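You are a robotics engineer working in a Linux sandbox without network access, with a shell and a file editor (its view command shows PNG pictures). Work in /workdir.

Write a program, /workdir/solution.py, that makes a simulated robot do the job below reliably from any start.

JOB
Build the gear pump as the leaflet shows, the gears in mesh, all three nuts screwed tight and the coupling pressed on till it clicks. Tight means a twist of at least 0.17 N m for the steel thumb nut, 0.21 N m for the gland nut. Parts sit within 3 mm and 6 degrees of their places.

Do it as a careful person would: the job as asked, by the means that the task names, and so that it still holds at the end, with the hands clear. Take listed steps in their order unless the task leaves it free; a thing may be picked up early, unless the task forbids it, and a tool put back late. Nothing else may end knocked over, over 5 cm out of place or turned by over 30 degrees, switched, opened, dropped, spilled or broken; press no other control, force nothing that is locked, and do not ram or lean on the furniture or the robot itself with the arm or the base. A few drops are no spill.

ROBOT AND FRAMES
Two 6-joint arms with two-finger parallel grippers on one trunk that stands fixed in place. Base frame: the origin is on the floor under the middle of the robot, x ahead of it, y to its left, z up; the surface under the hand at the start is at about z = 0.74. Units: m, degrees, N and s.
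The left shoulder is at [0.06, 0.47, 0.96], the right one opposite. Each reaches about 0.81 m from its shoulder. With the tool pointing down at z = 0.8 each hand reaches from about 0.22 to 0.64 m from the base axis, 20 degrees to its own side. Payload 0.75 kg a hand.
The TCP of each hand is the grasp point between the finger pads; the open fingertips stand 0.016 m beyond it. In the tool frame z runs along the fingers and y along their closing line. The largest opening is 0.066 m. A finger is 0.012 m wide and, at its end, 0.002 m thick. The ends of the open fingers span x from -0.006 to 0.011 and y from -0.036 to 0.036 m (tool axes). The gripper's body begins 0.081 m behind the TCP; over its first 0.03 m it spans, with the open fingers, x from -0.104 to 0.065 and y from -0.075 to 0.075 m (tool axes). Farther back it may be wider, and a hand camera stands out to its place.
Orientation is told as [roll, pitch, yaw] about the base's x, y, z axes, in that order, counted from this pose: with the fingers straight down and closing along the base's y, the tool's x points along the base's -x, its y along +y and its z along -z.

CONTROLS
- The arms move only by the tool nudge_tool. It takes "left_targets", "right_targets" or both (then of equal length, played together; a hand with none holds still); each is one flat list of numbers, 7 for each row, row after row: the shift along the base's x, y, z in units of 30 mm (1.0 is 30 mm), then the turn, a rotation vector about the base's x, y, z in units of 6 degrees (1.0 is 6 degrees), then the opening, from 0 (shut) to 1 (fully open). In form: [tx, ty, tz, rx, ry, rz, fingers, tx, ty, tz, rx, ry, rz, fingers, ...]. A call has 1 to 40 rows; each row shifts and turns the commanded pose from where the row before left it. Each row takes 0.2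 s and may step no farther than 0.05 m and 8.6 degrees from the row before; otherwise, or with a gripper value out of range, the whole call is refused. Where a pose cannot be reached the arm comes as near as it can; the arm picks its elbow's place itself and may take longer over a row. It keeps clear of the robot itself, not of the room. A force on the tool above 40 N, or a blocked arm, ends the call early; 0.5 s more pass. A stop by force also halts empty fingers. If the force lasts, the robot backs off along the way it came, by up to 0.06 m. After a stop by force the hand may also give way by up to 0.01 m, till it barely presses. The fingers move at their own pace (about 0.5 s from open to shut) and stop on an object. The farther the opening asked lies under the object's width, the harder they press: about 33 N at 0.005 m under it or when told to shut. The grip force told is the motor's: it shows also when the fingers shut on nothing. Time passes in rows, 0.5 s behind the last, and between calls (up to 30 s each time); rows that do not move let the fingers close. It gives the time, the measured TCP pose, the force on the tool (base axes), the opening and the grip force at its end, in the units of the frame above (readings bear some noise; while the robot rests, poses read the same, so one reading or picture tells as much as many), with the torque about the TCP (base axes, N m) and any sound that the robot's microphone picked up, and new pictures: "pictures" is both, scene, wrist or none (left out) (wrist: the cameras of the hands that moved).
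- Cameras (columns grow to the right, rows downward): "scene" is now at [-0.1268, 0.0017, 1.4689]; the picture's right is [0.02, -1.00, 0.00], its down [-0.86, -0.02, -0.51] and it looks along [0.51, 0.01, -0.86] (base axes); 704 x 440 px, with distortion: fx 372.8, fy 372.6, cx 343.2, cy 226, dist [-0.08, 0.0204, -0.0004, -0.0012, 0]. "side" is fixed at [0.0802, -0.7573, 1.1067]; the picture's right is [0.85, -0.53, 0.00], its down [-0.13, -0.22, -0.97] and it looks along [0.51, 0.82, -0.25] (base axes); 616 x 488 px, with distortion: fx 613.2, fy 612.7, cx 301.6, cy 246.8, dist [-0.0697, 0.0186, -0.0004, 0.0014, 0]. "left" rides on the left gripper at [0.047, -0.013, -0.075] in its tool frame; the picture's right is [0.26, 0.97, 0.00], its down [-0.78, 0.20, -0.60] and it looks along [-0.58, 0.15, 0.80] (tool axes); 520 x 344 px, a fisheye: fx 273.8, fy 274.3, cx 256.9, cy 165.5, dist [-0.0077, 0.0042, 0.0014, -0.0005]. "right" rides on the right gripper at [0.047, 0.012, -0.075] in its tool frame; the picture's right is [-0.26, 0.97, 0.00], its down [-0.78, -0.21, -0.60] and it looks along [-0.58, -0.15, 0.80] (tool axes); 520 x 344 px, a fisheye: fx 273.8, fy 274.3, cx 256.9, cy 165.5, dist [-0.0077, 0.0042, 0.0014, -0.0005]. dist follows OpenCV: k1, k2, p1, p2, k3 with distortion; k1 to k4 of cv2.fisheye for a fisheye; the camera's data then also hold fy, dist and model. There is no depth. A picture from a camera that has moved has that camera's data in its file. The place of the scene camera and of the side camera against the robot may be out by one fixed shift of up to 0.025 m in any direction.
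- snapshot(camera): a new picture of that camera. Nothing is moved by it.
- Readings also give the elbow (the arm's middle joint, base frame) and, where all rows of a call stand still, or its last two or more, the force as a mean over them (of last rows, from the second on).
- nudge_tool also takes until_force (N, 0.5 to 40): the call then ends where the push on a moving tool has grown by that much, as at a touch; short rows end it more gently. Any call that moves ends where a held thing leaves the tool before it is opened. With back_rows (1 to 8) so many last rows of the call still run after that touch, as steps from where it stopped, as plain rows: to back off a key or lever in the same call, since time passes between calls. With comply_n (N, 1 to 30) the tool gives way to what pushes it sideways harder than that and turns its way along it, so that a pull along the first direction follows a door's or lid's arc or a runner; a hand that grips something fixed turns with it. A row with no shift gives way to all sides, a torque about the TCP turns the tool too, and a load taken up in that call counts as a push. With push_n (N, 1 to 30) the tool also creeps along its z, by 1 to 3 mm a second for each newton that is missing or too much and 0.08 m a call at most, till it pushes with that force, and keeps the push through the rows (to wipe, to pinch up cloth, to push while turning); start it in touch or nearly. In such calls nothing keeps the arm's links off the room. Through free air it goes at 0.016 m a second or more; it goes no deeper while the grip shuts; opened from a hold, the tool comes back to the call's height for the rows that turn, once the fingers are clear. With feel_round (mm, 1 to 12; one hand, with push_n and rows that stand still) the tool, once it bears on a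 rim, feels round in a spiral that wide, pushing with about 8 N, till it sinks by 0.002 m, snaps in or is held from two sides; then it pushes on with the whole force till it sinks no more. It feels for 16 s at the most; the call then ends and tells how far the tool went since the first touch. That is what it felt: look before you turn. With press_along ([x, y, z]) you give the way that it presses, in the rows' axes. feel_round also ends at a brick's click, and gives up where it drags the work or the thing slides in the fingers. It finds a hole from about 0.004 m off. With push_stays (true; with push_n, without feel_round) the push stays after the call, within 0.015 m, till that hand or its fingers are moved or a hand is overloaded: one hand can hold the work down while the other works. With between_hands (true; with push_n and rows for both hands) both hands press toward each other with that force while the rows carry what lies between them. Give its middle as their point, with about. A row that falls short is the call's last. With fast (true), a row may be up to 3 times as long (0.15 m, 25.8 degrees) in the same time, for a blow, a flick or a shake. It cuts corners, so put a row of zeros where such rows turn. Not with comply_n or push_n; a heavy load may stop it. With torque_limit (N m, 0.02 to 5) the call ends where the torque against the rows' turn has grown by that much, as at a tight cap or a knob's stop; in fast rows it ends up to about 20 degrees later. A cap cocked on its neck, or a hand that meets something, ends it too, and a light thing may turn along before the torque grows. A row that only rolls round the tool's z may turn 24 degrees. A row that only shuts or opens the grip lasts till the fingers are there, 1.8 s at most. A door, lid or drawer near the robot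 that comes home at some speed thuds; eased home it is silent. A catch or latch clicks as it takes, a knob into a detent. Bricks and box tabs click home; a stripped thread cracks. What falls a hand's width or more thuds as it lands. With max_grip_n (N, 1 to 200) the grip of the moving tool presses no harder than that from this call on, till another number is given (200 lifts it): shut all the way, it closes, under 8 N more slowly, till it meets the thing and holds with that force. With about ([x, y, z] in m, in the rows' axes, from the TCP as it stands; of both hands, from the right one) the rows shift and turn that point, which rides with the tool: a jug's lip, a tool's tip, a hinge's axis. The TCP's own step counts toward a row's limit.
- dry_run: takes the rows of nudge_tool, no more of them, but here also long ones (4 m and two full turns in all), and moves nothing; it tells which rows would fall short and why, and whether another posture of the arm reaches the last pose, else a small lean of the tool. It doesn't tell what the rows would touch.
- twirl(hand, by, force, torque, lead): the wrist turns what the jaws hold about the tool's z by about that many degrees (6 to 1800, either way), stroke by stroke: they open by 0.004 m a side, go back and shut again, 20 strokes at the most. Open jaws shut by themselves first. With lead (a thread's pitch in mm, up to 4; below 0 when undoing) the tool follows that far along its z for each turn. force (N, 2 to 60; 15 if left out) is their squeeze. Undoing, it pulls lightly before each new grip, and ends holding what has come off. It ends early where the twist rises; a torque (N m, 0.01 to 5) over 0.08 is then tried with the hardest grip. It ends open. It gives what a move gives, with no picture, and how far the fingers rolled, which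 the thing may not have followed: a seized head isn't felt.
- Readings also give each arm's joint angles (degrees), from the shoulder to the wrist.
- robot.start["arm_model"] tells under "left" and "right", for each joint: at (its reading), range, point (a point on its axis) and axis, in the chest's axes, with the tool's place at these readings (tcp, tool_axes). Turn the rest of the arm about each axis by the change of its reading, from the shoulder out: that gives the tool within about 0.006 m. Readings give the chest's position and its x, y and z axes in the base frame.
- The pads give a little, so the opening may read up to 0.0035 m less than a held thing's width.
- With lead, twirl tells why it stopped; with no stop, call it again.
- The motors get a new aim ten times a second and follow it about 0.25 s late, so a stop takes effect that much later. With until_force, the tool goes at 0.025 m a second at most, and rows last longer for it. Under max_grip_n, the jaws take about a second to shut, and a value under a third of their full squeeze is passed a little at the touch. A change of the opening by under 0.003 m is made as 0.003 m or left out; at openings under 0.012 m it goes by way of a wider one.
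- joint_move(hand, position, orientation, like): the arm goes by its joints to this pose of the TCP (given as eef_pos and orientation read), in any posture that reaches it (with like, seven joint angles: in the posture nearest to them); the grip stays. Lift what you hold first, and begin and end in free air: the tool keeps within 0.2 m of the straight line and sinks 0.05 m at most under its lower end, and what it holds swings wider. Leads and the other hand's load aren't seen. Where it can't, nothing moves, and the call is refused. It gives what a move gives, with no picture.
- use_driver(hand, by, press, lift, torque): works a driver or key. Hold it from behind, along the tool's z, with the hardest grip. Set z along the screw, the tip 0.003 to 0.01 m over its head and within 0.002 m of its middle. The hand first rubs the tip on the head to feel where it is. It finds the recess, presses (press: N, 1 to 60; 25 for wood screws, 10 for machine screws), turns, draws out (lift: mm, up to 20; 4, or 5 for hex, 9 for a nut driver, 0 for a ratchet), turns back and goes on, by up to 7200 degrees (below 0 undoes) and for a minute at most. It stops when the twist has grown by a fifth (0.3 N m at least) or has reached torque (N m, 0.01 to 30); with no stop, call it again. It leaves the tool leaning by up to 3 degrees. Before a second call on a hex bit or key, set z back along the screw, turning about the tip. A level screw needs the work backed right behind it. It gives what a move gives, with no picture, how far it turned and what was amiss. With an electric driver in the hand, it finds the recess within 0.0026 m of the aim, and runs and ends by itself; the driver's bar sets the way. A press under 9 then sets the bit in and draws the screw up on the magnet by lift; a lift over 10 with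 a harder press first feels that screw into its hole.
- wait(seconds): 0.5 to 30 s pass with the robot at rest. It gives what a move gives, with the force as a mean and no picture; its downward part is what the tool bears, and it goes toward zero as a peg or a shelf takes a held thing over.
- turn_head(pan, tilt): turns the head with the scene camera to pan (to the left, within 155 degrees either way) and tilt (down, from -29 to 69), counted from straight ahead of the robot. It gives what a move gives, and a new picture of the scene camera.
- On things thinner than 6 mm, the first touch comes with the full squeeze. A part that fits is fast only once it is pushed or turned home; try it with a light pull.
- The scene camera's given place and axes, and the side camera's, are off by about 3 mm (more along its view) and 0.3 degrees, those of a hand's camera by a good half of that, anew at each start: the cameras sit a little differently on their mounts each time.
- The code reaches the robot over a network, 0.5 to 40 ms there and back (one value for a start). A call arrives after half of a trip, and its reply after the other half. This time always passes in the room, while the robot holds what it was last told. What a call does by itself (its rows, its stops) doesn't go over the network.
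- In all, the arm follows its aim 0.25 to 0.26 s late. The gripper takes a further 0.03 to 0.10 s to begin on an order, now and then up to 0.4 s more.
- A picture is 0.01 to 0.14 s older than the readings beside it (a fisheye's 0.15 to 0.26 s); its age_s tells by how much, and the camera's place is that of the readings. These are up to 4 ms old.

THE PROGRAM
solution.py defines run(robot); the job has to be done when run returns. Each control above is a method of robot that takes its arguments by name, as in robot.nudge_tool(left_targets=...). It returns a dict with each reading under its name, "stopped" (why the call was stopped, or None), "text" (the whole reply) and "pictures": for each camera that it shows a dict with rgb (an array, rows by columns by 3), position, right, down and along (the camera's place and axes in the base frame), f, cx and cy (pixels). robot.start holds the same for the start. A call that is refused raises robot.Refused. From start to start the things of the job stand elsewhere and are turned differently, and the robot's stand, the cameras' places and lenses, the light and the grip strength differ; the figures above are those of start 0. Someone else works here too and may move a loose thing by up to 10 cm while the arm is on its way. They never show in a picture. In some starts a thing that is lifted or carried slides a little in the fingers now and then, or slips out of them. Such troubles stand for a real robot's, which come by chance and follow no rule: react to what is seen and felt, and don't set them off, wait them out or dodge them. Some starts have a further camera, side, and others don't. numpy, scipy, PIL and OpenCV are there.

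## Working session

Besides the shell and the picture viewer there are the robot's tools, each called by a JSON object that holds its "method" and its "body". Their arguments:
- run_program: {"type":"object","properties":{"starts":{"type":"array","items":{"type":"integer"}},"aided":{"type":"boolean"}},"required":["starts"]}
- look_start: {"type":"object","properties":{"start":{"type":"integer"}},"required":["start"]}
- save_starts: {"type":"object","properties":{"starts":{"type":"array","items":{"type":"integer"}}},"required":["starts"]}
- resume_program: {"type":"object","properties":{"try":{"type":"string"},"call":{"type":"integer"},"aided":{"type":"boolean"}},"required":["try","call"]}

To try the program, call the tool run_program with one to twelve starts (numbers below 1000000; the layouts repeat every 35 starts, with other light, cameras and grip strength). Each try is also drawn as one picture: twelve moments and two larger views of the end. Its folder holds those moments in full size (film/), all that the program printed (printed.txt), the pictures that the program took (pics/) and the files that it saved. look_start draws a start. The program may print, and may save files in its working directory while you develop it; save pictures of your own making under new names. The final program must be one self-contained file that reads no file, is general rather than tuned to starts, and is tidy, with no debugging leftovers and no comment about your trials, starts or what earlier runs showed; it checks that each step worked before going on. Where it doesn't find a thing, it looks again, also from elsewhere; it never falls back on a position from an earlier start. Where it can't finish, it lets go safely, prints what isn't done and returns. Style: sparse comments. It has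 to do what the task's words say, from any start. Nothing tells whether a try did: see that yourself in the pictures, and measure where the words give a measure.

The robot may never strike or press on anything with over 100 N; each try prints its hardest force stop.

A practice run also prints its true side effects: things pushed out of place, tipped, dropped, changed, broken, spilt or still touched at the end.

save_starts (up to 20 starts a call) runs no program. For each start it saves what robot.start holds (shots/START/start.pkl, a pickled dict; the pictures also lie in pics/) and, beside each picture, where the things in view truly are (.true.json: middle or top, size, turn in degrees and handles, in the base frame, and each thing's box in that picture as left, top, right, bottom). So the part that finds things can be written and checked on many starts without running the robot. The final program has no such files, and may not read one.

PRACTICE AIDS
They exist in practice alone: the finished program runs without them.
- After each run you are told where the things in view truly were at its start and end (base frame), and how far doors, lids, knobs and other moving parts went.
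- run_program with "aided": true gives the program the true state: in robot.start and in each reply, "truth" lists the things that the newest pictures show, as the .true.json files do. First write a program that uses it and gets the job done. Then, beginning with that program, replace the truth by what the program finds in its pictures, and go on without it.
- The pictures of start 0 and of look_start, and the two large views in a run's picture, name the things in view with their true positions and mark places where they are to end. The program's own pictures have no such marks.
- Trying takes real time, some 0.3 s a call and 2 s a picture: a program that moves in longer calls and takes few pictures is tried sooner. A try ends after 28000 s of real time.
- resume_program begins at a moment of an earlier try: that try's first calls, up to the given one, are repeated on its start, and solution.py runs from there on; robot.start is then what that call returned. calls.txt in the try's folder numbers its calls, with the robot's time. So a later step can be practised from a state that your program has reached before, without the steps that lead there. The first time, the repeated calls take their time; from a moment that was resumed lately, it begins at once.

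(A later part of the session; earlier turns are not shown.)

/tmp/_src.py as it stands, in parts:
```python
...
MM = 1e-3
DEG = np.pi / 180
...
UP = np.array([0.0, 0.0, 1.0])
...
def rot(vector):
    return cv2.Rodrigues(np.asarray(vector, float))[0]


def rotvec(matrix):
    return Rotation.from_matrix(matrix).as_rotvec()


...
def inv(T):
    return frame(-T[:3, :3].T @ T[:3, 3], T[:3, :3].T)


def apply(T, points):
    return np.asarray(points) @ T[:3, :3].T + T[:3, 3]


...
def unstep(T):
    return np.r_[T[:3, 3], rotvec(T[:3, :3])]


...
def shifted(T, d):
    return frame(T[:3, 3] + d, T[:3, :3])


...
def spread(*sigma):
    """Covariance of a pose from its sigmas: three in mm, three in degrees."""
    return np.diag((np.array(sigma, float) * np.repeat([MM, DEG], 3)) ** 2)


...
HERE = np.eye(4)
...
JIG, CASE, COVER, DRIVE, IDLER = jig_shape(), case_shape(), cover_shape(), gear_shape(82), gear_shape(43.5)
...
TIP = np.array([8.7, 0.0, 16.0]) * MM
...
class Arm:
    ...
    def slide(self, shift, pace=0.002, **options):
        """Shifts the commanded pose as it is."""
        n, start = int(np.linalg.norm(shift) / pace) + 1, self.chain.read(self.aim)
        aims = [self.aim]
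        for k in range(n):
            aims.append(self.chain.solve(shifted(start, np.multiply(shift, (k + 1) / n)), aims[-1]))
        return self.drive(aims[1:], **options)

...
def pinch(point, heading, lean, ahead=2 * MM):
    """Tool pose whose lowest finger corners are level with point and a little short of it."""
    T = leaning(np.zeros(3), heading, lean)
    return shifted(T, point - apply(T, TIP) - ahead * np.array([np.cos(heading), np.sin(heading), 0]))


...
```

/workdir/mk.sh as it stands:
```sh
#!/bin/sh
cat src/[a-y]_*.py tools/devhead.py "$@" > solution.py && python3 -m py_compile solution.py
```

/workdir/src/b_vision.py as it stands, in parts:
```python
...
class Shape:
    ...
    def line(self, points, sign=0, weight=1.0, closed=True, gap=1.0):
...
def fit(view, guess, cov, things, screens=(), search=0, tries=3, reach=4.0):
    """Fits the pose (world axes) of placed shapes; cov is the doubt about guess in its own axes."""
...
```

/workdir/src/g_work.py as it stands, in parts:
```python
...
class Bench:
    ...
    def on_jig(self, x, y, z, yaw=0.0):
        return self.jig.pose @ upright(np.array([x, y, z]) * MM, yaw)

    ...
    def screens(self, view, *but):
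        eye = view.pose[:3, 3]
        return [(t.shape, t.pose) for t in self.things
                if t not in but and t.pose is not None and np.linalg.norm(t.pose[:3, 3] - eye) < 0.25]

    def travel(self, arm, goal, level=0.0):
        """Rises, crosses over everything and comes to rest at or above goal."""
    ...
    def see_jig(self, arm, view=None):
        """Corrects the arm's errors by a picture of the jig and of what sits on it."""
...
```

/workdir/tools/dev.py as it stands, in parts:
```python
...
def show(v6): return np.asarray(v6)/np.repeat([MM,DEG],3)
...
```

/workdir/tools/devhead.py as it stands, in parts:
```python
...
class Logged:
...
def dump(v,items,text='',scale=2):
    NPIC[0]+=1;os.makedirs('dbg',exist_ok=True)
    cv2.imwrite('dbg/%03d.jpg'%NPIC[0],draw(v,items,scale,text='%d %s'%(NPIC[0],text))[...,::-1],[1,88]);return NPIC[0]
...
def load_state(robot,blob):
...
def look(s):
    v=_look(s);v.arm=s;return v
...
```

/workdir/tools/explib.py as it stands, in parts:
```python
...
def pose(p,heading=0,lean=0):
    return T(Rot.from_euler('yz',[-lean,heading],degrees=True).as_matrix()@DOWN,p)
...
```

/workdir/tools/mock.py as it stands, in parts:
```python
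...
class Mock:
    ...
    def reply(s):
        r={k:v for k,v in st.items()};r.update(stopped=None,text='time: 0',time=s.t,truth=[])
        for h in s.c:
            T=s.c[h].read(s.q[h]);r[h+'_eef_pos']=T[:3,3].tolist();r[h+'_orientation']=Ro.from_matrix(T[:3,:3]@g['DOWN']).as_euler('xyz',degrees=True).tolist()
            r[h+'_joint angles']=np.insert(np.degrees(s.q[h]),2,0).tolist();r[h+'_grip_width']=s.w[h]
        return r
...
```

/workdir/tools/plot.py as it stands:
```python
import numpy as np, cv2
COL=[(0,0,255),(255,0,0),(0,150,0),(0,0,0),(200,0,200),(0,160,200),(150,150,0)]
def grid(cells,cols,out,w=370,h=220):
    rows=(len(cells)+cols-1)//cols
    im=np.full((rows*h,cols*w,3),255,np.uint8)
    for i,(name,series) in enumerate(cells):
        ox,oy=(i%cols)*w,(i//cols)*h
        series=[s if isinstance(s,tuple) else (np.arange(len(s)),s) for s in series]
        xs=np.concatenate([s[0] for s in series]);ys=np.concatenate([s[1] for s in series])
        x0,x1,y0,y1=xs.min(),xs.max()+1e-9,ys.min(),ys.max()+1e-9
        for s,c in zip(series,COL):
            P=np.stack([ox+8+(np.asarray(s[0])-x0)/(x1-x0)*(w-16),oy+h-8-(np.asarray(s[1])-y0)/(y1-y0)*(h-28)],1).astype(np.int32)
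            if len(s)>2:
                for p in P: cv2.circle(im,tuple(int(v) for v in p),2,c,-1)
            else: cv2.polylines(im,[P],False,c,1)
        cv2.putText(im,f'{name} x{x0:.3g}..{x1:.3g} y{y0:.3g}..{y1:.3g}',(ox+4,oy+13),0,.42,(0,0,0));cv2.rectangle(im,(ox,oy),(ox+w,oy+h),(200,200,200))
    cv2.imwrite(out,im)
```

{"method": "run_program", "body": {"starts": [0,1,2], "aided": true}}

```text
start 0: the program ran to its end; ended at 259 s after 123 calls; force stops 0; side effects: none; picture: runs/017_start0/film.png
truly, at the start (base frame, m): dowel pin middle [0.585, 0.25, 0.76], turned -90.0 degrees; dowel pin middle [0.585, 0.202, 0.76], turned -90.0 degrees; carbon bush middle [0.416, 0.087, 0.747], turned -119.0 degrees; carbon bush middle [0.363, 0.126, 0.747], turned -54.0 degrees; gear case middle [0.494, -0.177, 0.748], turned -93.0 degrees; drive gear middle [0.585, 0.364, 0.785], turned -79.0 degrees; idler gear middle [0.585, 0.304, 0.766], turned -79.0 degrees; pump cover middle [0.658, -0.192, 0.752], turned -77.0 degrees; shaft seal middle [0.473, 0.183, 0.747], turned -88.0 degrees; steel thumb nut middle [0.388, -0.088, 0.75], turned -84.0 degrees; steel thumb nut middle [0.313, -0.071, 0.75], turned -68.0 degrees; gland nut middle [0.362, -0.218, 0.75], turned -69.0 degrees; shaft coupling middle [0.389, 0.285, 0.752], turned -64.0 degrees
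truly, at the end (base frame, m): dowel pin middle [0.589, -0.006, 0.786], turned 167.0 degrees; dowel pin middle [0.589, 0.066, 0.786], turned -177.0 degrees; carbon bush middle [0.575, 0.043, 0.775], turned -24.0 degrees; carbon bush middle [0.575, 0.019, 0.786], turned 45.0 degrees; gear case middle [0.494, -0.177, 0.748], turned -93.0 degrees; drive gear middle [0.585, 0.364, 0.785], turned -79.0 degrees; idler gear middle [0.585, 0.304, 0.766], turned -79.0 degrees; pump cover middle [0.658, -0.192, 0.752], turned -77.0 degrees; shaft seal middle [0.473, 0.183, 0.747], turned -88.0 degrees; steel thumb nut middle [0.388, -0.088, 0.75], turned -84.0 degrees; steel thumb nut middle [0.313, -0.071, 0.75], turned -68.0 degrees; gland nut middle [0.362, -0.218, 0.75], turned -69.0 degrees; shaft coupling middle [0.389, 0.285, 0.752], turned -64.0 degrees; gear pump leaflet middle [0.759, 0.129, 0.873], turned -86.0 degrees
-0.22] 0.7 232 pic 36
   fit held dowel pin [-0.36 -0.47 -0.66  0.22 -0.6  -0.  ] 0.66 29 pic 37
   TRUE dowel pin [ 13. -34.  60.] yaw 168.0 tilt 0 z [42. 79.]
   # 91 nudge_tool None | the left tool went since the first touch: [-0.0017, 0.0019, -0.0019]
  felt     #91 t201 [  0.01  -0.34 -14.92] [-2.37 -1.93  2.04] F [ 3. -3.  9.] w 6.7 33.5
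   fit held dowel pin [ 0.12  0.16  0.91 -0.42  0.42 -0.  ] 0.36 5 pic 38
   TRUE dowel pin [ 14. -36.  46.] yaw 167.0 tilt 2 z [28. 65.]
  open     #93 t202 [ -1.89   3.23 -22.26] [-1.47 -1.3   2.02] F [ 5. -5.  8.] w 14.5 0.0
   TRUE dowel pin [ 14. -36.  46.] yaw 167.0 tilt 0 z [28. 65.]
  up       #95 t204 [ -7.28  16.36 -56.66] [0.69 1.06 2.44] F [ 14. -10.  -6.] w 14.8 0.1
[-40.01  -5.58 -22.83   1.58  -0.2    1.86]
   TRUE dowel pin [ 14. -36.  46.] yaw 167.0 tilt 0 z [28. 65.]
dowel pin 35.0 35.79405142817068 -55.5680962157972
   fit dowel pin [ 0.25 -3.   -0.05 -0.   -0.   -0.03] 0.26 7 pic 41
   fit dowel pin [-0.23 -0.19 -0.22  0.   -0.01 -0.  ] 0.3 11 pic 42
   fit dowel pin [-0.17  0.01 -0.32 -0.   -0.02  0.  ] 0.32 15 pic 43
  shut     #107 t220 [ 0.9  -0.63 -1.63] [0.06 0.08 0.02] F [-6.  4.  4.] w 6.7 32.4
   TRUE dowel pin [ 11. 172.  21.] yaw -89.0 tilt 3 z [ 2. 39.]
   fit held dowel pin [-0.44 -0.1  -0.43  0.77 -0.89  0.  ] 0.5 20 pic 44
   fit jig [-0.31  0.31 -0.03  0.02  0.13  0.06] 0.72 225 pic 45
   fit held dowel pin [-0.38 -0.21 -0.5   0.85 -0.83 -0.  ] 0.6 24 pic 46
  10       #115 t233 [ 0.42  0.48 -2.14] [0.01 0.08 0.19] F [-0.  0.  3.] w 6.7 33.8
  2        #116 t234 [0.18 0.05 1.29] [-0.07 -0.02  0.28] F [ 2. -2.  3.] w 6.7 33.1
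   fit jig [-0.07 -0.28 -0.2  -0.05  0.1  -0.08] 0.77 282 pic 47
   fit held dowel pin [-0.01 -0.    0.13 -0.05 -0.11  0.  ] 0.62 12 pic 48
   TRUE dowel pin [14. 37. 64.] yaw -180.0 tilt 3 z [45. 82.]
   # 118 nudge_tool None | the left tool went since the first touch: [-0.0011, 0.0011, -0.0014]
  felt     #118 t253 [  0.14  -0.23 -15.05] [-1.43 -1.28  1.25] F [ 1. -1.  9.] w 6.7 33.0
   fit held dowel pin [0. 0. 0. 0. 0. 0.] 0.0 0 pic 49
   TRUE dowel pin [14. 36. 46.] yaw -177.0 tilt 0 z [28. 65.]
  open     #120 t256 [  0.44  -0.45 -14.84] [-1.47 -1.45  1.17] F [ 2. -1.  0.] w 14.8 0.1
   TRUE dowel pin [14. 36. 46.] yaw -177.0 tilt 0 z [28. 65.]
  up       #122 t258 [-11.08  12.77 -47.84] [0.88 1.79 1.27] F [ 5. -4. -6.] w 14.8 0.1
[-32.13  -0.49 -25.16   0.22  -0.71   1.35]
   TRUE dowel pin [14. 36. 46.] yaw -177.0 tilt 0 z [28. 65.]
STATE pins call 123

start 1: the program ran to its end; ended at 221 s after 119 calls; force stops 2, the hardest at 49 N; side effects: none; picture: runs/017_start1/film.png
truly, at the start (base frame, m): dowel pin middle [0.585, 0.25, 0.76], turned -90.0 degrees; dowel pin middle [0.585, 0.202, 0.76], turned -90.0 degrees; carbon bush middle [0.387, 0.159, 0.747], turned -94.0 degrees; carbon bush middle [0.509, 0.17, 0.747], turned -68.0 degrees; gear case middle [0.494, -0.134, 0.748], turned -99.0 degrees; drive gear middle [0.585, 0.364, 0.785], turned -79.0 degrees; idler gear middle [0.585, 0.304, 0.766], turned -79.0 degrees; pump cover middle [0.642, -0.192, 0.752], turned -85.0 degrees; shaft seal middle [0.517, 0.283, 0.747], turned -63.0 degrees; steel thumb nut middle [0.422, -0.124, 0.75], turned -103.0 degrees; steel thumb nut middle [0.359, -0.165, 0.75], turned -108.0 degrees; gland nut middle [0.358, -0.248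, 0.75], turned -76.0 degrees; shaft coupling middle [0.405, 0.337, 0.752], turned -57.0 degrees
truly, at the end (base frame, m): dowel pin middle [0.594, -0.011, 0.8], turned 164.0 degrees; dowel pin middle [0.589, 0.066, 0.786], turned 179.0 degrees; carbon bush middle [0.574, 0.043, 0.785], turned -140.0 degrees; carbon bush middle [0.459, 0.127, 0.747], turned -79.0 degrees; gear case middle [0.494, -0.134, 0.748], turned -99.0 degrees; drive gear middle [0.585, 0.364, 0.785], turned -79.0 degrees; idler gear middle [0.585, 0.304, 0.766], turned -79.0 degrees; pump cover middle [0.642, -0.192, 0.752], turned -85.0 degrees; shaft seal middle [0.517, 0.283, 0.747], turned -63.0 degrees; steel thumb nut middle [0.422, -0.124, 0.75], turned -103.0 degrees; steel thumb nut middle [0.359, -0.165, 0.75], turned -108.0 degrees; gland nut middle [0.358, -0.248, 0.75], turned -76.0 degrees; shaft coupling middle [0.405, 0.337, 0.752], turned -57.0 degrees; gear pump leaflet middle [0.799, -0.034, 0.873], turned -89.0 degrees
7 t177 [ 6.26 -6.02 -4.1 ] [-2.23 -2.27 -0.36] F [-0.  0.  9.] w 6.8 32.8
   fit held dowel pin [-0.26 -0.05 -0.01  0.38  0.45 -0.  ] 0.77 29 pic 36
   TRUE dowel pin [ 20. -41.  60.] yaw 164.0 tilt 2 z [42. 79.]
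  open     #89 t179 [ -0.36  -0.78 -16.32] [-0.99 -0.59 -0.93] F [ 3. -3.  3.] w 14.7 0.1
   TRUE dowel pin [ 19. -41.  60.] yaw 164.0 tilt 0 z [42. 79.]
  up       #91 t181 [ -3.77   7.14 -45.45] [0.6  1.26 0.78] F [ 4. -2. -7.] w 14.7 0.0
[-30.95  -0.98 -23.46   0.12  -0.84   0.95]
   TRUE dowel pin [ 19. -41.  60.] yaw 164.0 tilt 0 z [42. 79.]
dowel pin 35.0 35.767959238717815 -55.58866206771058
   fit dowel pin [ 0.5  -0.27  0.01 -0.   -0.   -0.  ] 0.58 16 pic 39
   fit dowel pin [-0.21  0.19 -0.03 -0.01 -0.01  0.  ] 0.55 22 pic 40
   fit dowel pin [-0.15  0.02 -0.23 -0.   -0.02 -0.  ] 0.44 19 pic 41
  shut     #103 t197 [ 1.48 -0.52  3.35] [-0.26 -0.58 -0.09] F [-1.  0.  5.] w 6.8 33.1
   TRUE dowel pin [ 11. 172.  21.] yaw -91.0 tilt 3 z [ 2. 39.]
   fit held dowel pin [-0.71  0.2  -0.41  1.55 -0.29  0.  ] 0.59 29 pic 42
   fit jig [-0.15  0.16 -0.12 -0.11 -0.04 -0.1 ] 0.84 246 pic 43
   fit held dowel pin [-0.42  0.19  0.26  0.66  0.76  0.  ] 0.86 40 pic 44
  10       #111 t210 [-0.29 -1.41  0.71] [-0.12  0.2  -0.07] F [ 1. -1.  4.] w 6.8 33.2
  2        #112 t211 [-1.26 -1.35  0.7 ] [-0.16  0.24 -0.17] F [ 2. -1.  3.] w 6.8 32.8
   fit jig [-0.07 -0.08 -0.27 -0.04 -0.03 -0.03] 0.79 265 pic 45
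   fit held dowel pin [-0.46  0.16  0.22  0.53  0.8   0.  ] 0.8 24 pic 46
   TRUE dowel pin [13. 35. 63.] yaw 178.0 tilt 1 z [44. 82.]
   # 114 nudge_tool stopped in row 2 (left hand): it sank and bears again, or is held from two sides; the commanded pose is now the measured one | the left tool went since the first touch: [-0.0005, 0.0009, -0.0132] / stopped in row 2 (left hand): it sank and bears again, or is held from two sides; the commanded pose is now the measured one
  felt     #114 t216 [  0.48  -0.56 -14.06] [-0.69 -0.31  0.12] F [ 1. -0.  6.] w 6.8 32.8
   fit held dowel pin [-1.2   1.25  0.   -1.1  -1.07  0.  ] 0.97 11 pic 47
   TRUE dowel pin [14. 36. 47.] yaw 180.0 tilt 2 z [28. 65.]
  open     #116 t218 [  0.15  -1.63 -13.49] [-0.91 -0.27 -0.03] F [-1.  0.  0.] w 14.7 0.0
   TRUE dowel pin [14. 36. 46.] yaw 179.0 tilt 0 z [28. 65.]
  up       #118 t220 [ -2.97   0.69 -32.47] [-0.12  0.88  0.  ] F [ 2. -1. -6.] w 14.7 0.0
[ 3.26 -0.25 -0.54 -0.06  0.76 -0.16]
   TRUE dowel pin [14. 36. 46.] yaw 179.0 tilt 0 z [28. 65.]
STATE pins call 119

start 2: the program ran to its end; ended at 246 s after 123 calls; force stops 0; side effects: none; picture: runs/017_start2/film.png
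truly, at the start (base frame, m): dowel pin middle [0.585, 0.25, 0.76], turned -90.0 degrees; dowel pin middle [0.585, 0.202, 0.76], turned -90.0 degrees; carbon bush middle [0.459, 0.083, 0.747], turned -53.0 degrees; carbon bush middle [0.53, 0.208, 0.747], turned -87.0 degrees; gear case middle [0.513, -0.19, 0.748], turned -94.0 degrees; drive gear middle [0.585, 0.364, 0.785], turned -79.0 degrees; idler gear middle [0.585, 0.304, 0.766], turned -79.0 degrees; pump cover middle [0.65, -0.183, 0.752], turned -86.0 degrees; shaft seal middle [0.451, 0.297, 0.747], turned -87.0 degrees; steel thumb nut middle [0.412, -0.001, 0.75], turned -94.0 degrees; steel thumb nut middle [0.371, -0.17, 0.75], turned -62.0 degrees; gland nut middle [0.409, -0.269, 0.75], turned -129.0 degrees; shaft coupling middle [0.403, 0.265, 0.752], turned -78.0 degrees
truly, at the end (base frame, m): dowel pin middle [0.589, -0.006, 0.786], turned 166.0 degrees; dowel pin middle [0.589, 0.066, 0.786], turned 180.0 degrees; carbon bush middle [0.575, 0.042, 0.775], turned -105.0 degrees; carbon bush middle [0.574, 0.019, 0.786], turned -168.0 degrees; gear case middle [0.513, -0.19, 0.748], turned -94.0 degrees; drive gear middle [0.585, 0.364, 0.785], turned -79.0 degrees; idler gear middle [0.585, 0.304, 0.766], turned -79.0 degrees; pump cover middle [0.65, -0.183, 0.752], turned -86.0 degrees; shaft seal middle [0.451, 0.297, 0.747], turned -87.0 degrees; steel thumb nut middle [0.412, -0.001, 0.75], turned -94.0 degrees; steel thumb nut middle [0.371, -0.17, 0.75], turned -62.0 degrees; gland nut middle [0.409, -0.269, 0.75], turned -129.0 degrees; shaft coupling middle [0.403, 0.265, 0.752], turned -78.0 degrees; gear pump leaflet middle [0.825, -0.088, 0.873], turned -88.0 degrees
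RUE dowel pin [ 14. -36.  46.] yaw 166.0 tilt 1 z [28. 65.]
   # 93 nudge_tool None | left hand out of reach, approached as far as the arm can: row 1 (row 1: the arm can't take that pose from this posture; short by 0.0 m and 3.0 degrees)
  open     #93 t204 [  0.14  -0.71 -16.92] [-2.75 -1.53  0.14] F [ 6. -4. -0.] w 14.6 0.1
   TRUE dowel pin [ 14. -36.  46.] yaw 166.0 tilt 0 z [28. 65.]
  up       #95 t207 [ -4.02  13.51 -58.43] [-1.91 -0.72  0.27] F [ 8. -7. -7.] w 14.6 0.1
[-41.99  -9.52 -24.49  -0.08   3.06   0.46]
   TRUE dowel pin [ 14. -36.  46.] yaw 166.0 tilt 0 z [28. 65.]
dowel pin 35.0 35.77218061195913 -55.58708400417104
   fit dowel pin [-1.78 -1.52 -0.06  0.   -0.   -0.02] 0.36 10 pic 41
   fit dowel pin [ 0.03  0.31  0.12 -0.01 -0.    0.01] 0.42 17 pic 42
   fit dowel pin [-0.07  0.25  0.18 -0.02 -0.01  0.01] 0.43 21 pic 43
  shut     #107 t223 [-1.17  0.23 -1.23] [ 0.25 -0.07 -0.06] F [-4.  3.  3.] w 6.6 32.4
   TRUE dowel pin [ 10. 172.  21.] yaw -90.0 tilt 1 z [ 2. 39.]
   fit held dowel pin [ 0.15  0.22  0.41  0.15 -0.25  0.  ] 0.62 24 pic 44
   fit jig [-0.09  0.02 -0.07 -0.09 -0.06 -0.1 ] 0.79 235 pic 45
   fit held dowel pin [-0.01 -0.22  0.37  0.23 -0.63  0.  ] 0.89 35 pic 46
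  10       #115 t235 [-0.84 -0.74 -0.61] [-0.12  0.03  0.1 ] F [0. 0. 3.] w 6.6 32.4
  2        #116 t237 [-0.13 -0.87  0.83] [-0.19 -0.1   0.1 ] F [ 2. -2.  3.] w 6.6 32.9
   fit jig [-0.12  0.21 -0.16  0.06  0.01 -0.04] 0.8 279 pic 47
   fit held dowel pin [ 0.14 -0.02  0.04  0.08 -0.37  0.  ] 0.6 12 pic 48
   TRUE dowel pin [14. 35. 63.] yaw 178.0 tilt 1 z [45. 82.]
   # 118 nudge_tool stopped in row 2 (left hand): it sank and bears again, or is held from two sides; the commanded pose is now the measured one | the left tool went since the first touch: [-0.0006, 0.0009, -0.0136] / stopped in row 2 (left hand): it sank and bears again, or is held from two sides; the commanded pose is now the measured one
  felt     #118 t242 [  0.69  -0.72 -14.5 ] [-0.84 -0.68  0.  ] F [ 0. -0.  7.] w 6.6 33.0
   fit held dowel pin [0. 0. 0. 0. 0. 0.] 0.0 0 pic 49
   TRUE dowel pin [14. 36. 46.] yaw 180.0 tilt 0 z [28. 65.]
  open     #120 t244 [  0.23   0.03 -15.12] [-0.63 -0.58 -0.06] F [-5.  3.  0.] w 14.6 0.0
   TRUE dowel pin [14. 36. 46.] yaw 180.0 tilt 0 z [28. 65.]
  up       #122 t246 [ -2.66   2.01 -32.51] [0.15 0.71 0.06] F [ 0. -0. -6.] w 14.6 0.0
[ 3.25 -0.95  0.41  0.09  0.32  0.  ]
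   TRUE dowel pin [14. 36. 46.] yaw 180.0 tilt 0 z [28. 65.]
STATE pins call 123
```

```bash
cd /workdir; for s in 0 1 2; do echo == $s; grep -v "fit " runs/017_start$s/printed.txt | cut -c1-230 | awk '/^dowel pin 35/{exit} {print}' | grep -v "^\[" | grep -v "  10  " ; done
```

```text
== 0
carbon bush 35.0 -119.40431843575578 -21.905278635924965
  shut     #22 t36 [ 0.56  0.36 -0.24] [-0.03  0.   -0.06] F [-8.  5.  4.] w 14.2 33.2
   TRUE carbon bush [-159.   57.    7.] yaw -119.0 tilt 0 z [ 0. 14.]
  2        #31 t51 [-0.    0.83 -0.77] [ 0.07 -0.1   0.25] F [-5.  5.  4.] w 14.2 32.8
   TRUE carbon bush [ 0. 13. 49.] yaw -22.0 tilt 0 z [42. 56.]
   # 33 nudge_tool stopped in row 2 (left hand): it sank and bears again, or is held from two sides; the commanded pose is now the measured one | the left tool went since the first touch: [-0.0024, 0.0003, -0.0056] / stopped in ro
  felt     #33 t57 [-0.7   0.3  -4.65] [-0.87 -1.89 -0.48] F [ 3. -2.  8.] w 14.2 33.1
   TRUE carbon bush [ 0. 13. 43.] yaw -23.0 tilt 3 z [36. 51.]
  open     #35 t59 [-0.85  0.85 -4.57] [-0.78 -1.74 -0.46] F [-4.  4.  1.] w 22.3 0.0
   TRUE carbon bush [ 0. 13. 35.] yaw -24.0 tilt 0 z [28. 42.]
  up       #37 t61 [ -1.93   2.61 -21.95] [ 0.1  -0.84 -0.31] F [ 2. -1. -7.] w 22.3 0.1
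   TRUE carbon bush [ 0. 13. 35.] yaw -24.0 tilt 0 z [28. 42.]
carbon bush 35.0 -120.99158896225948 -41.51573128902828
  shut     #49 t77 [1.25 0.13 0.51] [-0.15 -0.27 -0.09] F [-4.  3.  3.] w 14.5 32.6
   TRUE carbon bush [-211.   95.    8.] yaw -51.0 tilt 0 z [ 1. 15.]
  2        #58 t92 [ 1.8  -1.54  2.91] [-0.59 -0.58  0.12] F [ 1. -1.  3.] w 14.5 32.4
   TRUE carbon bush [  2. -14.  55.] yaw 29.0 tilt 1 z [48. 62.]
   # 60 nudge_tool None | the left tool went since the first touch: [0.0029, -0.0011, -0.0001]
  felt     #60 t111 [ 6.51 -4.04 -1.79] [-1.37 -1.55  0.01] F [-0.  0.  9.] w 14.5 33.1
   TRUE carbon bush [  6. -16.  49.] yaw 29.0 tilt 1 z [42. 56.]
   # 62 nudge_tool None | the left tool went since the first touch: [-0.0001, -0.0006, -0.0001]
  felt     #62 t128 [ 6.65 -4.74 -1.92] [-1.59 -1.97 -0.31] F [ 0. -0.  9.] w 14.5 32.6
   TRUE carbon bush [  6. -17.  49.] yaw 29.0 tilt 1 z [42. 56.]
   # 64 nudge_tool None | the left tool went since the first touch: [-0.0035, 0.0008, -0.0001]
  felt     #64 t146 [ 3.17 -4.05 -1.91] [-1.68 -1.94 -0.17] F [ 1. -1.  9.] w 14.5 33.3
   TRUE carbon bush [  3. -16.  49.] yaw 29.0 tilt 1 z [42. 56.]
  open     #66 t148 [ 3.56 -3.63 -1.71] [-1.4  -2.02 -0.22] F [0. 0. 0.] w 22.3 0.0
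   TRUE carbon bush [  3. -16.  49.] yaw 29.0 tilt 0 z [42. 56.]
  up       #68 t150 [ -5.03   3.34 -41.33] [ 0.72  0.8  -0.44] F [ 13. -10.  -5.] w 22.3 0.0
   TRUE carbon bush [  3. -16.  49.] yaw 29.0 tilt 0 z [42. 56.]
dowel pin 44.0 49.01302147971758 -51.34113928821849
  shut     #80 t166 [-0.03  0.53 -1.98] [ 0.4   0.14 -0.23] F [-6.  5.  4.] w 6.4 32.8
   TRUE dowel pin [ 10. 220.  21.] yaw -90.0 tilt 0 z [ 2. 39.]
  2        #89 t181 [-0.4   1.38 -1.52] [0.22 0.2  0.14] F [-2.  3.  4.] w 6.4 32.9
   TRUE dowel pin [ 13. -34.  60.] yaw 168.0 tilt 0 z [42. 79.]
   # 91 nudge_tool None | the left tool went since the first touch: [-0.0017, 0.0019, -0.0019]
  felt     #91 t201 [  0.01  -0.34 -14.92] [-2.37 -1.93  2.04] F [ 3. -3.  9.] w 6.7 33.5
   TRUE dowel pin [ 14. -36.  46.] yaw 167.0 tilt 2 z [28. 65.]
  open     #93 t202 [ -1.89   3.23 -22.26] [-1.47 -1.3   2.02] F [ 5. -5.  8.] w 14.5 0.0
   TRUE dowel pin [ 14. -36.  46.] yaw 167.0 tilt 0 z [28. 65.]
  up       #95 t204 [ -7.28  16.36 -56.66] [0.69 1.06 2.44] F [ 14. -10.  -6.] w 14.8 0.1
   TRUE dowel pin [ 14. -36.  46.] yaw 167.0 tilt 0 z [28. 65.]
== 1
carbon bush 35.0 28.07064461503014 -21.925068888064338
  shut     #22 t37 [ 0.26 -0.22 -0.27] [-0.01  0.09 -0.28] F [-4.  6.  3.] w 14.8 33.0
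   TRUE carbon bush [-188.  128.    8.] yaw -93.0 tilt 0 z [ 1. 14.]
  2        #31 t51 [-0.5  -0.17 -1.12] [-0.23  0.01 -0.21] F [ 2. -2.  4.] w 14.8 32.6
   TRUE carbon bush [ 1. 12. 50.] yaw -143.0 tilt 1 z [43. 57.]
   # 33 nudge_tool stopped in row 2 (left hand): it sank and bears again, or is held from two sides; the commanded pose is now the measured one | the left tool went since the first touch: [-0.004, 0.002, -0.004] / stopped in row 2
  felt     #33 t61 [-2.62  0.69 -4.59] [-0.63 -1.23 -0.99] F [ 2. -2.  9.] w 14.7 33.2
   TRUE carbon bush [-1. 13. 45.] yaw -140.0 tilt 15 z [36. 55.]
  open     #35 t64 [-2.72  0.38 -4.36] [-0.65 -1.33 -1.05] F [ 4. -3.  0.] w 22.7 0.1
   TRUE carbon bush [-1. 13. 45.] yaw -140.0 tilt 14 z [36. 55.]
  up       #37 t66 [ -6.08   3.4  -24.02] [ 0.12 -0.22 -0.82] F [ 2. -3. -6.] w 22.7 0.2
   TRUE carbon bush [-1. 13. 45.] yaw -140.0 tilt 14 z [36. 55.]
carbon bush 44.0 37.833748588043356 -14.691227560608207
  shut     #49 t82 [ 0.55 -0.24  0.04] [-0.11 -0.38 -0.09] F [-4.  4.  4.] w 0.0 25.5
   TRUE carbon bush [-116.   97.    7.] yaw -79.0 tilt 0 z [ 0. 14.]
  2        #58 t95 [ 0.94 -1.99  2.93] [-0.7  -0.39 -0.19] F [ 1. -2.  3.] w 0.0 25.8
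   TRUE carbon bush [-1. 13. 45.] yaw -140.0 tilt 14 z [36. 55.]
   # 60 nudge_tool None | the left tool went since the first touch: [0.002, -0.0001, -0.0012]
  felt     #60 t114 [  3.97  -1.92 -10.75] [-1.89 -2.29  1.31] F [ 3. -1.  9.] w 0.0 25.9
   TRUE carbon bush [-1. 13. 45.] yaw -140.0 tilt 14 z [36. 55.]
  open     #62 t120 [ 4.46 -1.85 -8.5 ] [-2.25 -2.26  2.07] F [ 5.  0. 10.] w 8.5 0.0
   TRUE carbon bush [-1. 13. 45.] yaw -140.0 tilt 14 z [36. 55.]
   # 64 nudge_tool stopped in row 5 (left hand): the force on the tool passed its limit at 45 N (the readings are from after the stop); the commanded pose is now the measured one | stopped in row 5 (left hand): the force on the to
  up       #64 t123 [  2.77  -1.23 -46.47] [-1.48 -1.85  1.06] F [ 4. -3. -0.] w 11.4 0.1
   TRUE carbon bush [-1. 13. 45.] yaw -140.0 tilt 14 z [36. 55.]
dowel pin 44.0 48.98491288380939 -51.35911938515909
   # 66 nudge_tool stopped in row 4 (left hand): the force on the tool passed its limit at 49 N (the readings are from after the stop); the commanded pose is now the measured one | stopped in row 4 (left hand): the force on the to
  shut     #76 t143 [0.33 0.33 0.32] [-0.18  0.08 -0.11] F [-5.  4.  4.] w 6.2 32.8
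   TRUE dowel pin [ 10. 220.  20.] yaw -90.0 tilt 0 z [ 2. 39.]
  2        #85 t158 [ 0.86 -1.67  2.93] [-0.18 -0.24 -0.14] F [-5.  4.  4.] w 6.2 32.8
   TRUE dowel pin [ 15. -38.  65.] yaw 169.0 tilt 0 z [46. 83.]
   # 87 nudge_tool None | the left tool went since the first touch: [0.0024, -0.0015, -0.0049]
  felt     #87 t177 [ 6.26 -6.02 -4.1 ] [-2.23 -2.27 -0.36] F [-0.  0.  9.] w 6.8 32.8
   TRUE dowel pin [ 20. -41.  60.] yaw 164.0 tilt 2 z [42. 79.]
  open     #89 t179 [ -0.36  -0.78 -16.32] [-0.99 -0.59 -0.93] F [ 3. -3.  3.] w 14.7 0.1
   TRUE dowel pin [ 19. -41.  60.] yaw 164.0 tilt 0 z [42. 79.]
  up       #91 t181 [ -3.77   7.14 -45.45] [0.6  1.26 0.78] F [ 4. -2. -7.] w 14.7 0.0
   TRUE dowel pin [ 19. -41.  60.] yaw 164.0 tilt 0 z [42. 79.]
== 2
carbon bush 35.0 27.575203321109655 -21.92399286647362
  shut     #22 t37 [ 0.59 -1.9  -0.22] [ 0.25  0.08 -0.29] F [-7. 10.  4.] w 14.6 33.1
   TRUE carbon bush [-115.   52.    8.] yaw -53.0 tilt 1 z [ 1. 15.]
  2        #31 t50 [-0.44 -0.89 -0.  ] [ 0.15 -0.09 -0.38] F [ 1. -2.  3.] w 14.6 32.8
   TRUE carbon bush [ 0. 12. 53.] yaw -103.0 tilt 1 z [46. 60.]
   # 33 nudge_tool stopped in row 2 (left hand): it sank and bears again, or is held from two sides; the commanded pose is now the measured one | the left tool went since the first touch: [-0.0004, 0.0003, -0.0018] / stopped in ro
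  felt     #33 t60 [ 0.35 -0.6  -4.79] [-0.14 -0.74 -0.58] F [-2.  1.  9.] w 14.6 33.3
   TRUE carbon bush [ 0. 12. 47.] yaw -103.0 tilt 1 z [40. 54.]
  open     #35 t62 [ 0.7  -0.75 -4.37] [-0.23 -0.88 -0.53] F [ 3. -3.  0.] w 22.6 0.0
   TRUE carbon bush [ 0. 12. 35.] yaw -105.0 tilt 0 z [28. 42.]
  up       #37 t64 [ -2.86   2.54 -21.93] [ 0.74  0.   -0.86] F [ 1. -1. -6.] w 22.6 0.0
   TRUE carbon bush [ 0. 12. 35.] yaw -105.0 tilt 0 z [28. 42.]
carbon bush 35.0 42.646010654112736 -41.53386920587245
  shut     #49 t80 [-1.44  1.1  -2.78] [ 0.02  0.23 -0.01] F [-2.  2.  3.] w 14.8 33.8
   TRUE carbon bush [-46. 179.   8.] yaw -88.0 tilt 1 z [ 1. 15.]
  2        #58 t94 [-1.27 -0.2  -2.02] [ 0.16  0.54 -0.17] F [-12.  11.   2.] w 14.8 32.6
   TRUE carbon bush [  0. -14.  50.] yaw -172.0 tilt 1 z [43. 57.]
   # 60 nudge_tool None | the left tool went since the first touch: [0.0022, 0.0002, -0.0004]
  felt     #60 t113 [ 4.28 -2.8  -1.36] [-1.48 -1.37  0.21] F [ 0. -0.  9.] w 14.8 32.8
   TRUE carbon bush [  5. -16.  49.] yaw -172.0 tilt 2 z [42. 56.]
   # 62 nudge_tool None | the left tool went since the first touch: [-0.0002, -0.0008, -0.0001]
  felt     #62 t130 [ 4.3  -3.88 -1.36] [-1.57 -1.48 -0.38] F [ 0. -0.  9.] w 14.8 32.7
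   TRUE carbon bush [  5. -17.  49.] yaw -173.0 tilt 1 z [42. 56.]
   # 64 nudge_tool None | the left tool went since the first touch: [-0.0035, 0.0018, -0.0002]
  felt     #64 t148 [ 0.81 -2.11 -1.46] [-1.62 -1.65 -0.15] F [ 1. -1.  9.] w 14.8 33.0
   TRUE carbon bush [  2. -15.  49.] yaw -173.0 tilt 1 z [42. 56.]
  open     #66 t150 [ 1.13 -2.33 -1.24] [-1.69 -1.68 -0.17] F [ 3. -2.  0.] w 22.8 0.1
   TRUE carbon bush [ -1. -12.  46.] yaw -165.0 tilt 39 z [34. 58.]
  up       #68 t153 [ -6.42   4.53 -40.97] [ 0.67  0.94 -0.33] F [ 9. -8. -6.] w 22.8 0.0
   TRUE carbon bush [ -1. -12.  46.] yaw -165.0 tilt 39 z [34. 58.]
dowel pin 44.0 48.990302506372885 -51.35859092319015
  shut     #80 t169 [-1.18 -0.64 -4.19] [ 0.06  0.36 -0.2 ] F [-7.  6.  3.] w 6.3 32.9
   TRUE dowel pin [ 10. 220.  21.] yaw -92.0 tilt 1 z [ 3. 40.]
  2        #89 t183 [ 0.25 -0.52 -0.22] [0.02 0.05 0.16] F [1. 0. 3.] w 6.3 33.4
   TRUE dowel pin [ 14. -36.  62.] yaw 168.0 tilt 1 z [44. 81.]
   # 91 nudge_tool None | the left tool went since the first touch: [-0.0016, 0.0022, -0.0034]
  felt     #91 t202 [ -0.15  -0.36 -17.54] [-2.57 -1.33  0.39] F [ 2. -2.  9.] w 6.6 33.1
   TRUE dowel pin [ 14. -36.  46.] yaw 166.0 tilt 1 z [28. 65.]
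   # 93 nudge_tool None | left hand out of reach, approached as far as the arm can: row 1 (row 1: the arm can't take that pose from this posture; short by 0.0 m and 3.0 degrees)
  open     #93 t204 [  0.14  -0.71 -16.92] [-2.75 -1.53  0.14] F [ 6. -4. -0.] w 14.6 0.1
   TRUE dowel pin [ 14. -36.  46.] yaw 166.0 tilt 0 z [28. 65.]
  up       #95 t207 [ -4.02  13.51 -58.43] [-1.91 -0.72  0.27] F [ 8. -7. -7.] w 14.6 0.1
   TRUE dowel pin [ 14. -36.  46.] yaw 166.0 tilt 0 z [28. 65.]
```

```bash
cd /workdir; ls runs/*/*.pkl; cat tools/fr6.py | head -30; sed -n 28,70p runs/017_start0/calls.txt | cut -c1-200
```

```text
runs/004_start0/log.pkl
runs/005_start0/log.pkl
runs/006_start0/log.pkl
runs/007_start0/log.pkl
runs/007_start1/log.pkl
runs/007_start2/log.pkl
runs/007_start3/log.pkl
runs/008_start1/log.pkl
runs/010_start0/log.pkl
runs/011_start0/log.pkl
runs/011_start1/log.pkl
runs/011_start2/log.pkl
runs/012_start1/log.pkl
runs/013_start1/log.pkl
runs/014_start1/log.pkl
runs/014_start2/log.pkl
runs/016_start0/state_pins.pkl
runs/016_start1/state_pins.pkl
runs/017_start0/state_pins.pkl
runs/017_start0/views.pkl
runs/017_start1/state_pins.pkl
runs/017_start1/views.pkl
runs/017_start2/state_pins.pkl
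runs/017_start2/views.pkl
import sys;sys.path.insert(0,'tools')
from fr5 import *
from plot import grid
cells=[]
for j in range(6):
    ser=[];print('joint',j);allr=[]
    for c,S in ARMS:
        rows=[]
        for i,d in enumerate(S):
            if d['kind']=='still' and S[i-1]['kind']!='far':rows.append((d['aim']-d['q'],d['q']-S[i-2]['q'],d['g']))
        lead,dq,g=map(np.array,zip(*rows))
        m=np.abs(dq[:,j])>.3*DEG;sg=np.sign(dq[m,j]);y=lead[m,j]/DEG;G=g[m,j]
        X=np.c_[sg,sg*np.abs(G),G] if j==1 else np.c_[sg,G] if j in(2,3,4) else np.c_[sg,np.ones(len(sg))]
        x=np.linalg.lstsq(X,y,rcond=None)[0];print('   ',x,len(y),(y-X@x).std().round(2));allr.append((G if j in(1,2,3,4) else dq[m,j]/DEG,y,sg))
    G,y,sg=map(np.concatenate,zip(*allr))
    X=np.c_[sg,sg*np.abs(G),G,np.ones(len(G))];x=np.linalg.lstsq(X,y,rcond=None)[0];print(' all',x,(y-X@x).std())
    cells.append(('q%d'%(j+1),[(G[sg>0],y[sg>0],0),(G[sg<0],y[sg<0],0)]))
grid(cells,3,'pics/m.png',w=480,h=330)
28 47.5 s nudge_tool
29 48.2 s nudge_tool
30 49.7 s nudge_tool
31 51.4 s nudge_tool
32 52.1 s nudge_tool
33 56.8 s nudge_tool
34 57.5 s nudge_tool
35 58.9 s nudge_tool
36 59.6 s nudge_tool
37 61.2 s nudge_tool
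38 61.9 s nudge_tool
39 63.8 s nudge_tool
40 64.5 s joint_move
41 69.0 s nudge_tool
42 70.8 s nudge_tool
43 71.5 s nudge_tool
44 72.5 s nudge_tool
45 73.6 s nudge_tool
46 74.3 s nudge_tool
47 75.7 s nudge_tool
48 76.4 s nudge_tool
49 77.4 s nudge_tool
50 79.1 s nudge_tool
51 80.4 s nudge_tool
52 81.1 s nudge_tool
53 82.5 s nudge_tool
54 86.2 s nudge_tool
55 87.7 s nudge_tool
56 88.4 s nudge_tool
57 90.2 s nudge_tool
58 91.9 s nudge_tool
59 92.6 s nudge_tool
60 110.7 s nudge_tool
61 111.4 s nudge_tool
62 128.2 s nudge_tool
63 128.9 s nudge_tool
64 145.6 s nudge_tool
65 146.4 s nudge_tool
66 148.2 s nudge_tool
67 148.9 s nudge_tool
68 150.4 s nudge_tool
69 151.1 s nudge_tool
70 153.0 s nudge_tool
```

```bash
cd /workdir; cat tools/blob.py; python3 tools/blob.py runs/017_start2/state_pins.pkl > blob.py; cat > exp10.py <<'E'
def run(robot):
    robot=Logged(robot);B=load_state(robot,BLOB);L,R=B.left,B.right;D=[]
    def rec(tag,G):
        D.append(dict(tag=tag,aim=L.aim.copy(),q=L.q.copy(),F=L.force,M=np.array(L.reply['left_moment']),pose=L.pose,t=L.reply['time']))
        h=rot(UP*22*DEG)
        print(tag,'tip',h@(apply(L.pose,TIP)-apply(G,TIP))/MM,'rot',h@rotvec(L.pose[:3,:3]@G[:3,:3].T)/DEG,'F',h@L.force,'lead',(L.aim-L.q)/DEG)
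    def check():
        v=L.look();f=fit(v,B.jig.pose,spread(2,2,2,1,1,1),[(JIG,HERE)],B.screens(v,B.jig),5);print('  seen',show(unstep(inv(B.jig.pose)@f.pose)),f.support)
    L.opening=0.;L.lost=True
    G=pinch(B.on_jig(-20,16,42)[:3,3],-22*DEG,35*DEG,0)
    B.travel(L,G);L.line(shifted(G,[0,0,.02]));B.see_jig(L);L.line(shifted(G,[0,0,.004]),.004);B.see_jig(L);check();rec('start',G)
    f=np.array([np.cos(22*DEG),-np.sin(22*DEG),0]);s=np.cross(UP,f)
    for k in range(8):L.slide([0,0,-.002],still=2);rec('down',G)
    check()
    for d,n,t in((s,3,'left'),(-s,6,'right'),(s,3,'left'),(-f,3,'back'),(f,6,'fwd'),(-f,3,'back')):
        for k in range(n):L.slide(d*.002,still=2);rec(t,G)
    for k in range(4):L.slide([0,0,-.003],still=2);rec('down',G)
    check()
    for k in range(12):L.slide([0,0,.004],.004,still=2);rec('up',G)
    pickle.dump((D,L.chain.__dict__),open('D.pkl','wb'))
E
./mk.sh blob.py exp10.py
```

```text
import sys,base64,zlib
print('BLOB="%s"'%base64.b64encode(zlib.compress(open(sys.argv[1],'rb').read())).decode())
```

{"method": "resume_program", "body": {"try": "017_start2", "call": 123, "aided": true}}

```text
start 2: the program ran to its end; ended at 322 s after 58 calls; force stops 0; side effects: none; picture: runs/018_start2/film.png
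truly, at the start (base frame, m): dowel pin middle [0.585, 0.25, 0.76], turned -90.0 degrees; dowel pin middle [0.585, 0.202, 0.76], turned -90.0 degrees; carbon bush middle [0.459, 0.083, 0.747], turned -53.0 degrees; carbon bush middle [0.53, 0.208, 0.747], turned -87.0 degrees; gear case middle [0.513, -0.19, 0.748], turned -94.0 degrees; drive gear middle [0.585, 0.364, 0.785], turned -79.0 degrees; idler gear middle [0.585, 0.304, 0.766], turned -79.0 degrees; pump cover middle [0.65, -0.183, 0.752], turned -86.0 degrees; shaft seal middle [0.451, 0.297, 0.747], turned -87.0 degrees; steel thumb nut middle [0.412, -0.001, 0.75], turned -94.0 degrees; steel thumb nut middle [0.371, -0.17, 0.75], turned -62.0 degrees; gland nut middle [0.409, -0.269, 0.75], turned -129.0 degrees; shaft coupling middle [0.403, 0.265, 0.752], turned -78.0 degrees
truly, at the end (base frame, m): dowel pin middle [0.589, -0.006, 0.786], turned 166.0 degrees; dowel pin middle [0.589, 0.066, 0.786], turned 180.0 degrees; carbon bush middle [0.575, 0.042, 0.775], turned -105.0 degrees; carbon bush middle [0.574, 0.019, 0.786], turned -168.0 degrees; gear case middle [0.513, -0.19, 0.748], turned -94.0 degrees; drive gear middle [0.585, 0.364, 0.785], turned -79.0 degrees; idler gear middle [0.585, 0.304, 0.766], turned -79.0 degrees; pump cover middle [0.65, -0.183, 0.752], turned -86.0 degrees; shaft seal middle [0.451, 0.297, 0.747], turned -87.0 degrees; steel thumb nut middle [0.412, -0.001, 0.75], turned -94.0 degrees; steel thumb nut middle [0.371, -0.17, 0.75], turned -62.0 degrees; gland nut middle [0.409, -0.269, 0.75], turned -129.0 degrees; shaft coupling middle [0.403, 0.265, 0.752], turned -78.0 degrees; gear pump leaflet middle [0.825, -0.088, 0.873], turned -88.0 degrees
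1  0.53] rot [-0.01 -0.96 -0.28] F [-22.02   8.    17.47] lead [-0.19  0.81 -0.35  0.23 -0.36  0.06]
fwd tip [ 7.45 -2.81  0.73] rot [ 0.   -0.92 -0.32] F [-20.94   6.94  16.15] lead [-0.27  0.81 -0.29  0.17 -0.47  0.1 ]
back tip [ 7.54 -2.77  0.66] rot [ 0.02 -1.02 -0.34] F [-1.25 -0.85 14.79] lead [-0.2   0.42  0.45  0.03 -0.69  0.38]
back tip [ 7.43 -2.73  0.76] rot [-0.15 -1.29 -0.34] F [ 3.59 -2.23 13.02] lead [-0.1   0.21  0.76 -0.01 -0.45  0.41]
back tip [ 7.25 -2.74  0.88] rot [-0.48 -1.67 -0.33] F [11.24 -4.91  9.55] lead [ 0.02  0.1   0.86 -0.01  0.07  0.3 ]
down tip [ 7.26 -2.77  0.9 ] rot [-0.51 -1.87 -0.32] F [ 2.38 -1.24 11.76] lead [-0.    0.5   0.59  0.15  0.1   0.16]
down tip [ 7.29 -2.77  0.81] rot [-0.46 -1.92 -0.32] F [-1.94  0.48 14.74] lead [-0.02  0.81  0.56  0.11 -0.15  0.26]
down tip [ 7.45 -2.83  0.72] rot [-0.41 -2.07 -0.35] F [-2.89  0.19 18.86] lead [-0.05  1.15  0.43  0.24 -0.26  0.23]
down tip [ 7.58 -2.79  0.62] rot [-0.38 -2.15 -0.36] F [-8.86  2.05 22.05] lead [-0.06  1.47  0.36  0.2  -0.44  0.33]
  seen [ 0.16 -0.33 -0.08 -0.03  0.15  0.03] 0.7675653418196532
up tip [ 7.48 -2.83  0.72] rot [-0.39 -2.11 -0.34] F [-13.28   4.74  18.97] lead [-0.06  1.04  0.42  0.41 -0.14  0.05]
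up tip [ 7.34 -2.79  0.81] rot [-0.44 -2.04 -0.37] F [-6.92  2.29 14.54] lead [-0.03  0.63  0.43  0.45  0.22 -0.06]
up tip [ 7.17 -2.72  0.9 ] rot [-0.48 -1.94 -0.34] F [-0.04  0.23  9.55] lead [-0.01  0.22  0.49  0.51  0.49 -0.2 ]
up tip [ 7.17 -2.57  0.79] rot [-0.5  -1.79 -0.45] F [ 2.5  -0.25  6.49] lead [ 0.05 -0.24  0.6   0.35  0.77 -0.01]
up tip [ 5.74 -2.32  0.77] rot [-0.42 -1.4  -0.36] F [ 8.02 -3.51  3.73] lead [ 0.02 -0.54  0.54  0.3   0.71 -0.09]
up tip [ 4.59 -1.8   0.65] rot [-0.32 -1.03 -0.25] F [ 9.77 -4.12  1.95] lead [ 0.02 -0.88  0.51  0.28  0.68 -0.18]
up tip [ 2.96 -1.46  0.73] rot [-0.16 -0.62 -0.23] F [11.65 -4.59  0.28] lead [-0.01 -1.14  0.39  0.24  0.61 -0.18]
up tip [ 0.73 -0.45  0.78] rot [ 0.08 -0.01 -0.15] F [11.36 -4.83 -1.27] lead [-0.01 -1.33  0.2   0.1   0.33 -0.07]
up tip [-0.56 -0.18  0.75] rot [ 0.17  0.4  -0.08] F [ 6.88 -2.95 -1.83] lead [-0.03 -1.65  0.18  0.01  0.26 -0.08]
up tip [-1.71  0.17  0.73] rot [ 0.26  0.72 -0.1 ] F [12.33 -5.03 -3.81] lead [-0.02 -1.94  0.04 -0.04  0.36 -0.05]
up tip [-3.34  1.31  0.63] rot [0.47 1.19 0.03] F [14.81 -6.23 -5.48] lead [-0.01 -2.2  -0.12  0.02  0.23 -0.16]
up tip [-4.45  2.06  2.2 ] rot [0.67 1.53 0.08] F [12.27 -4.82 -6.33] lead [-0.01 -2.33 -0.22  0.03  0.06 -0.14]
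```

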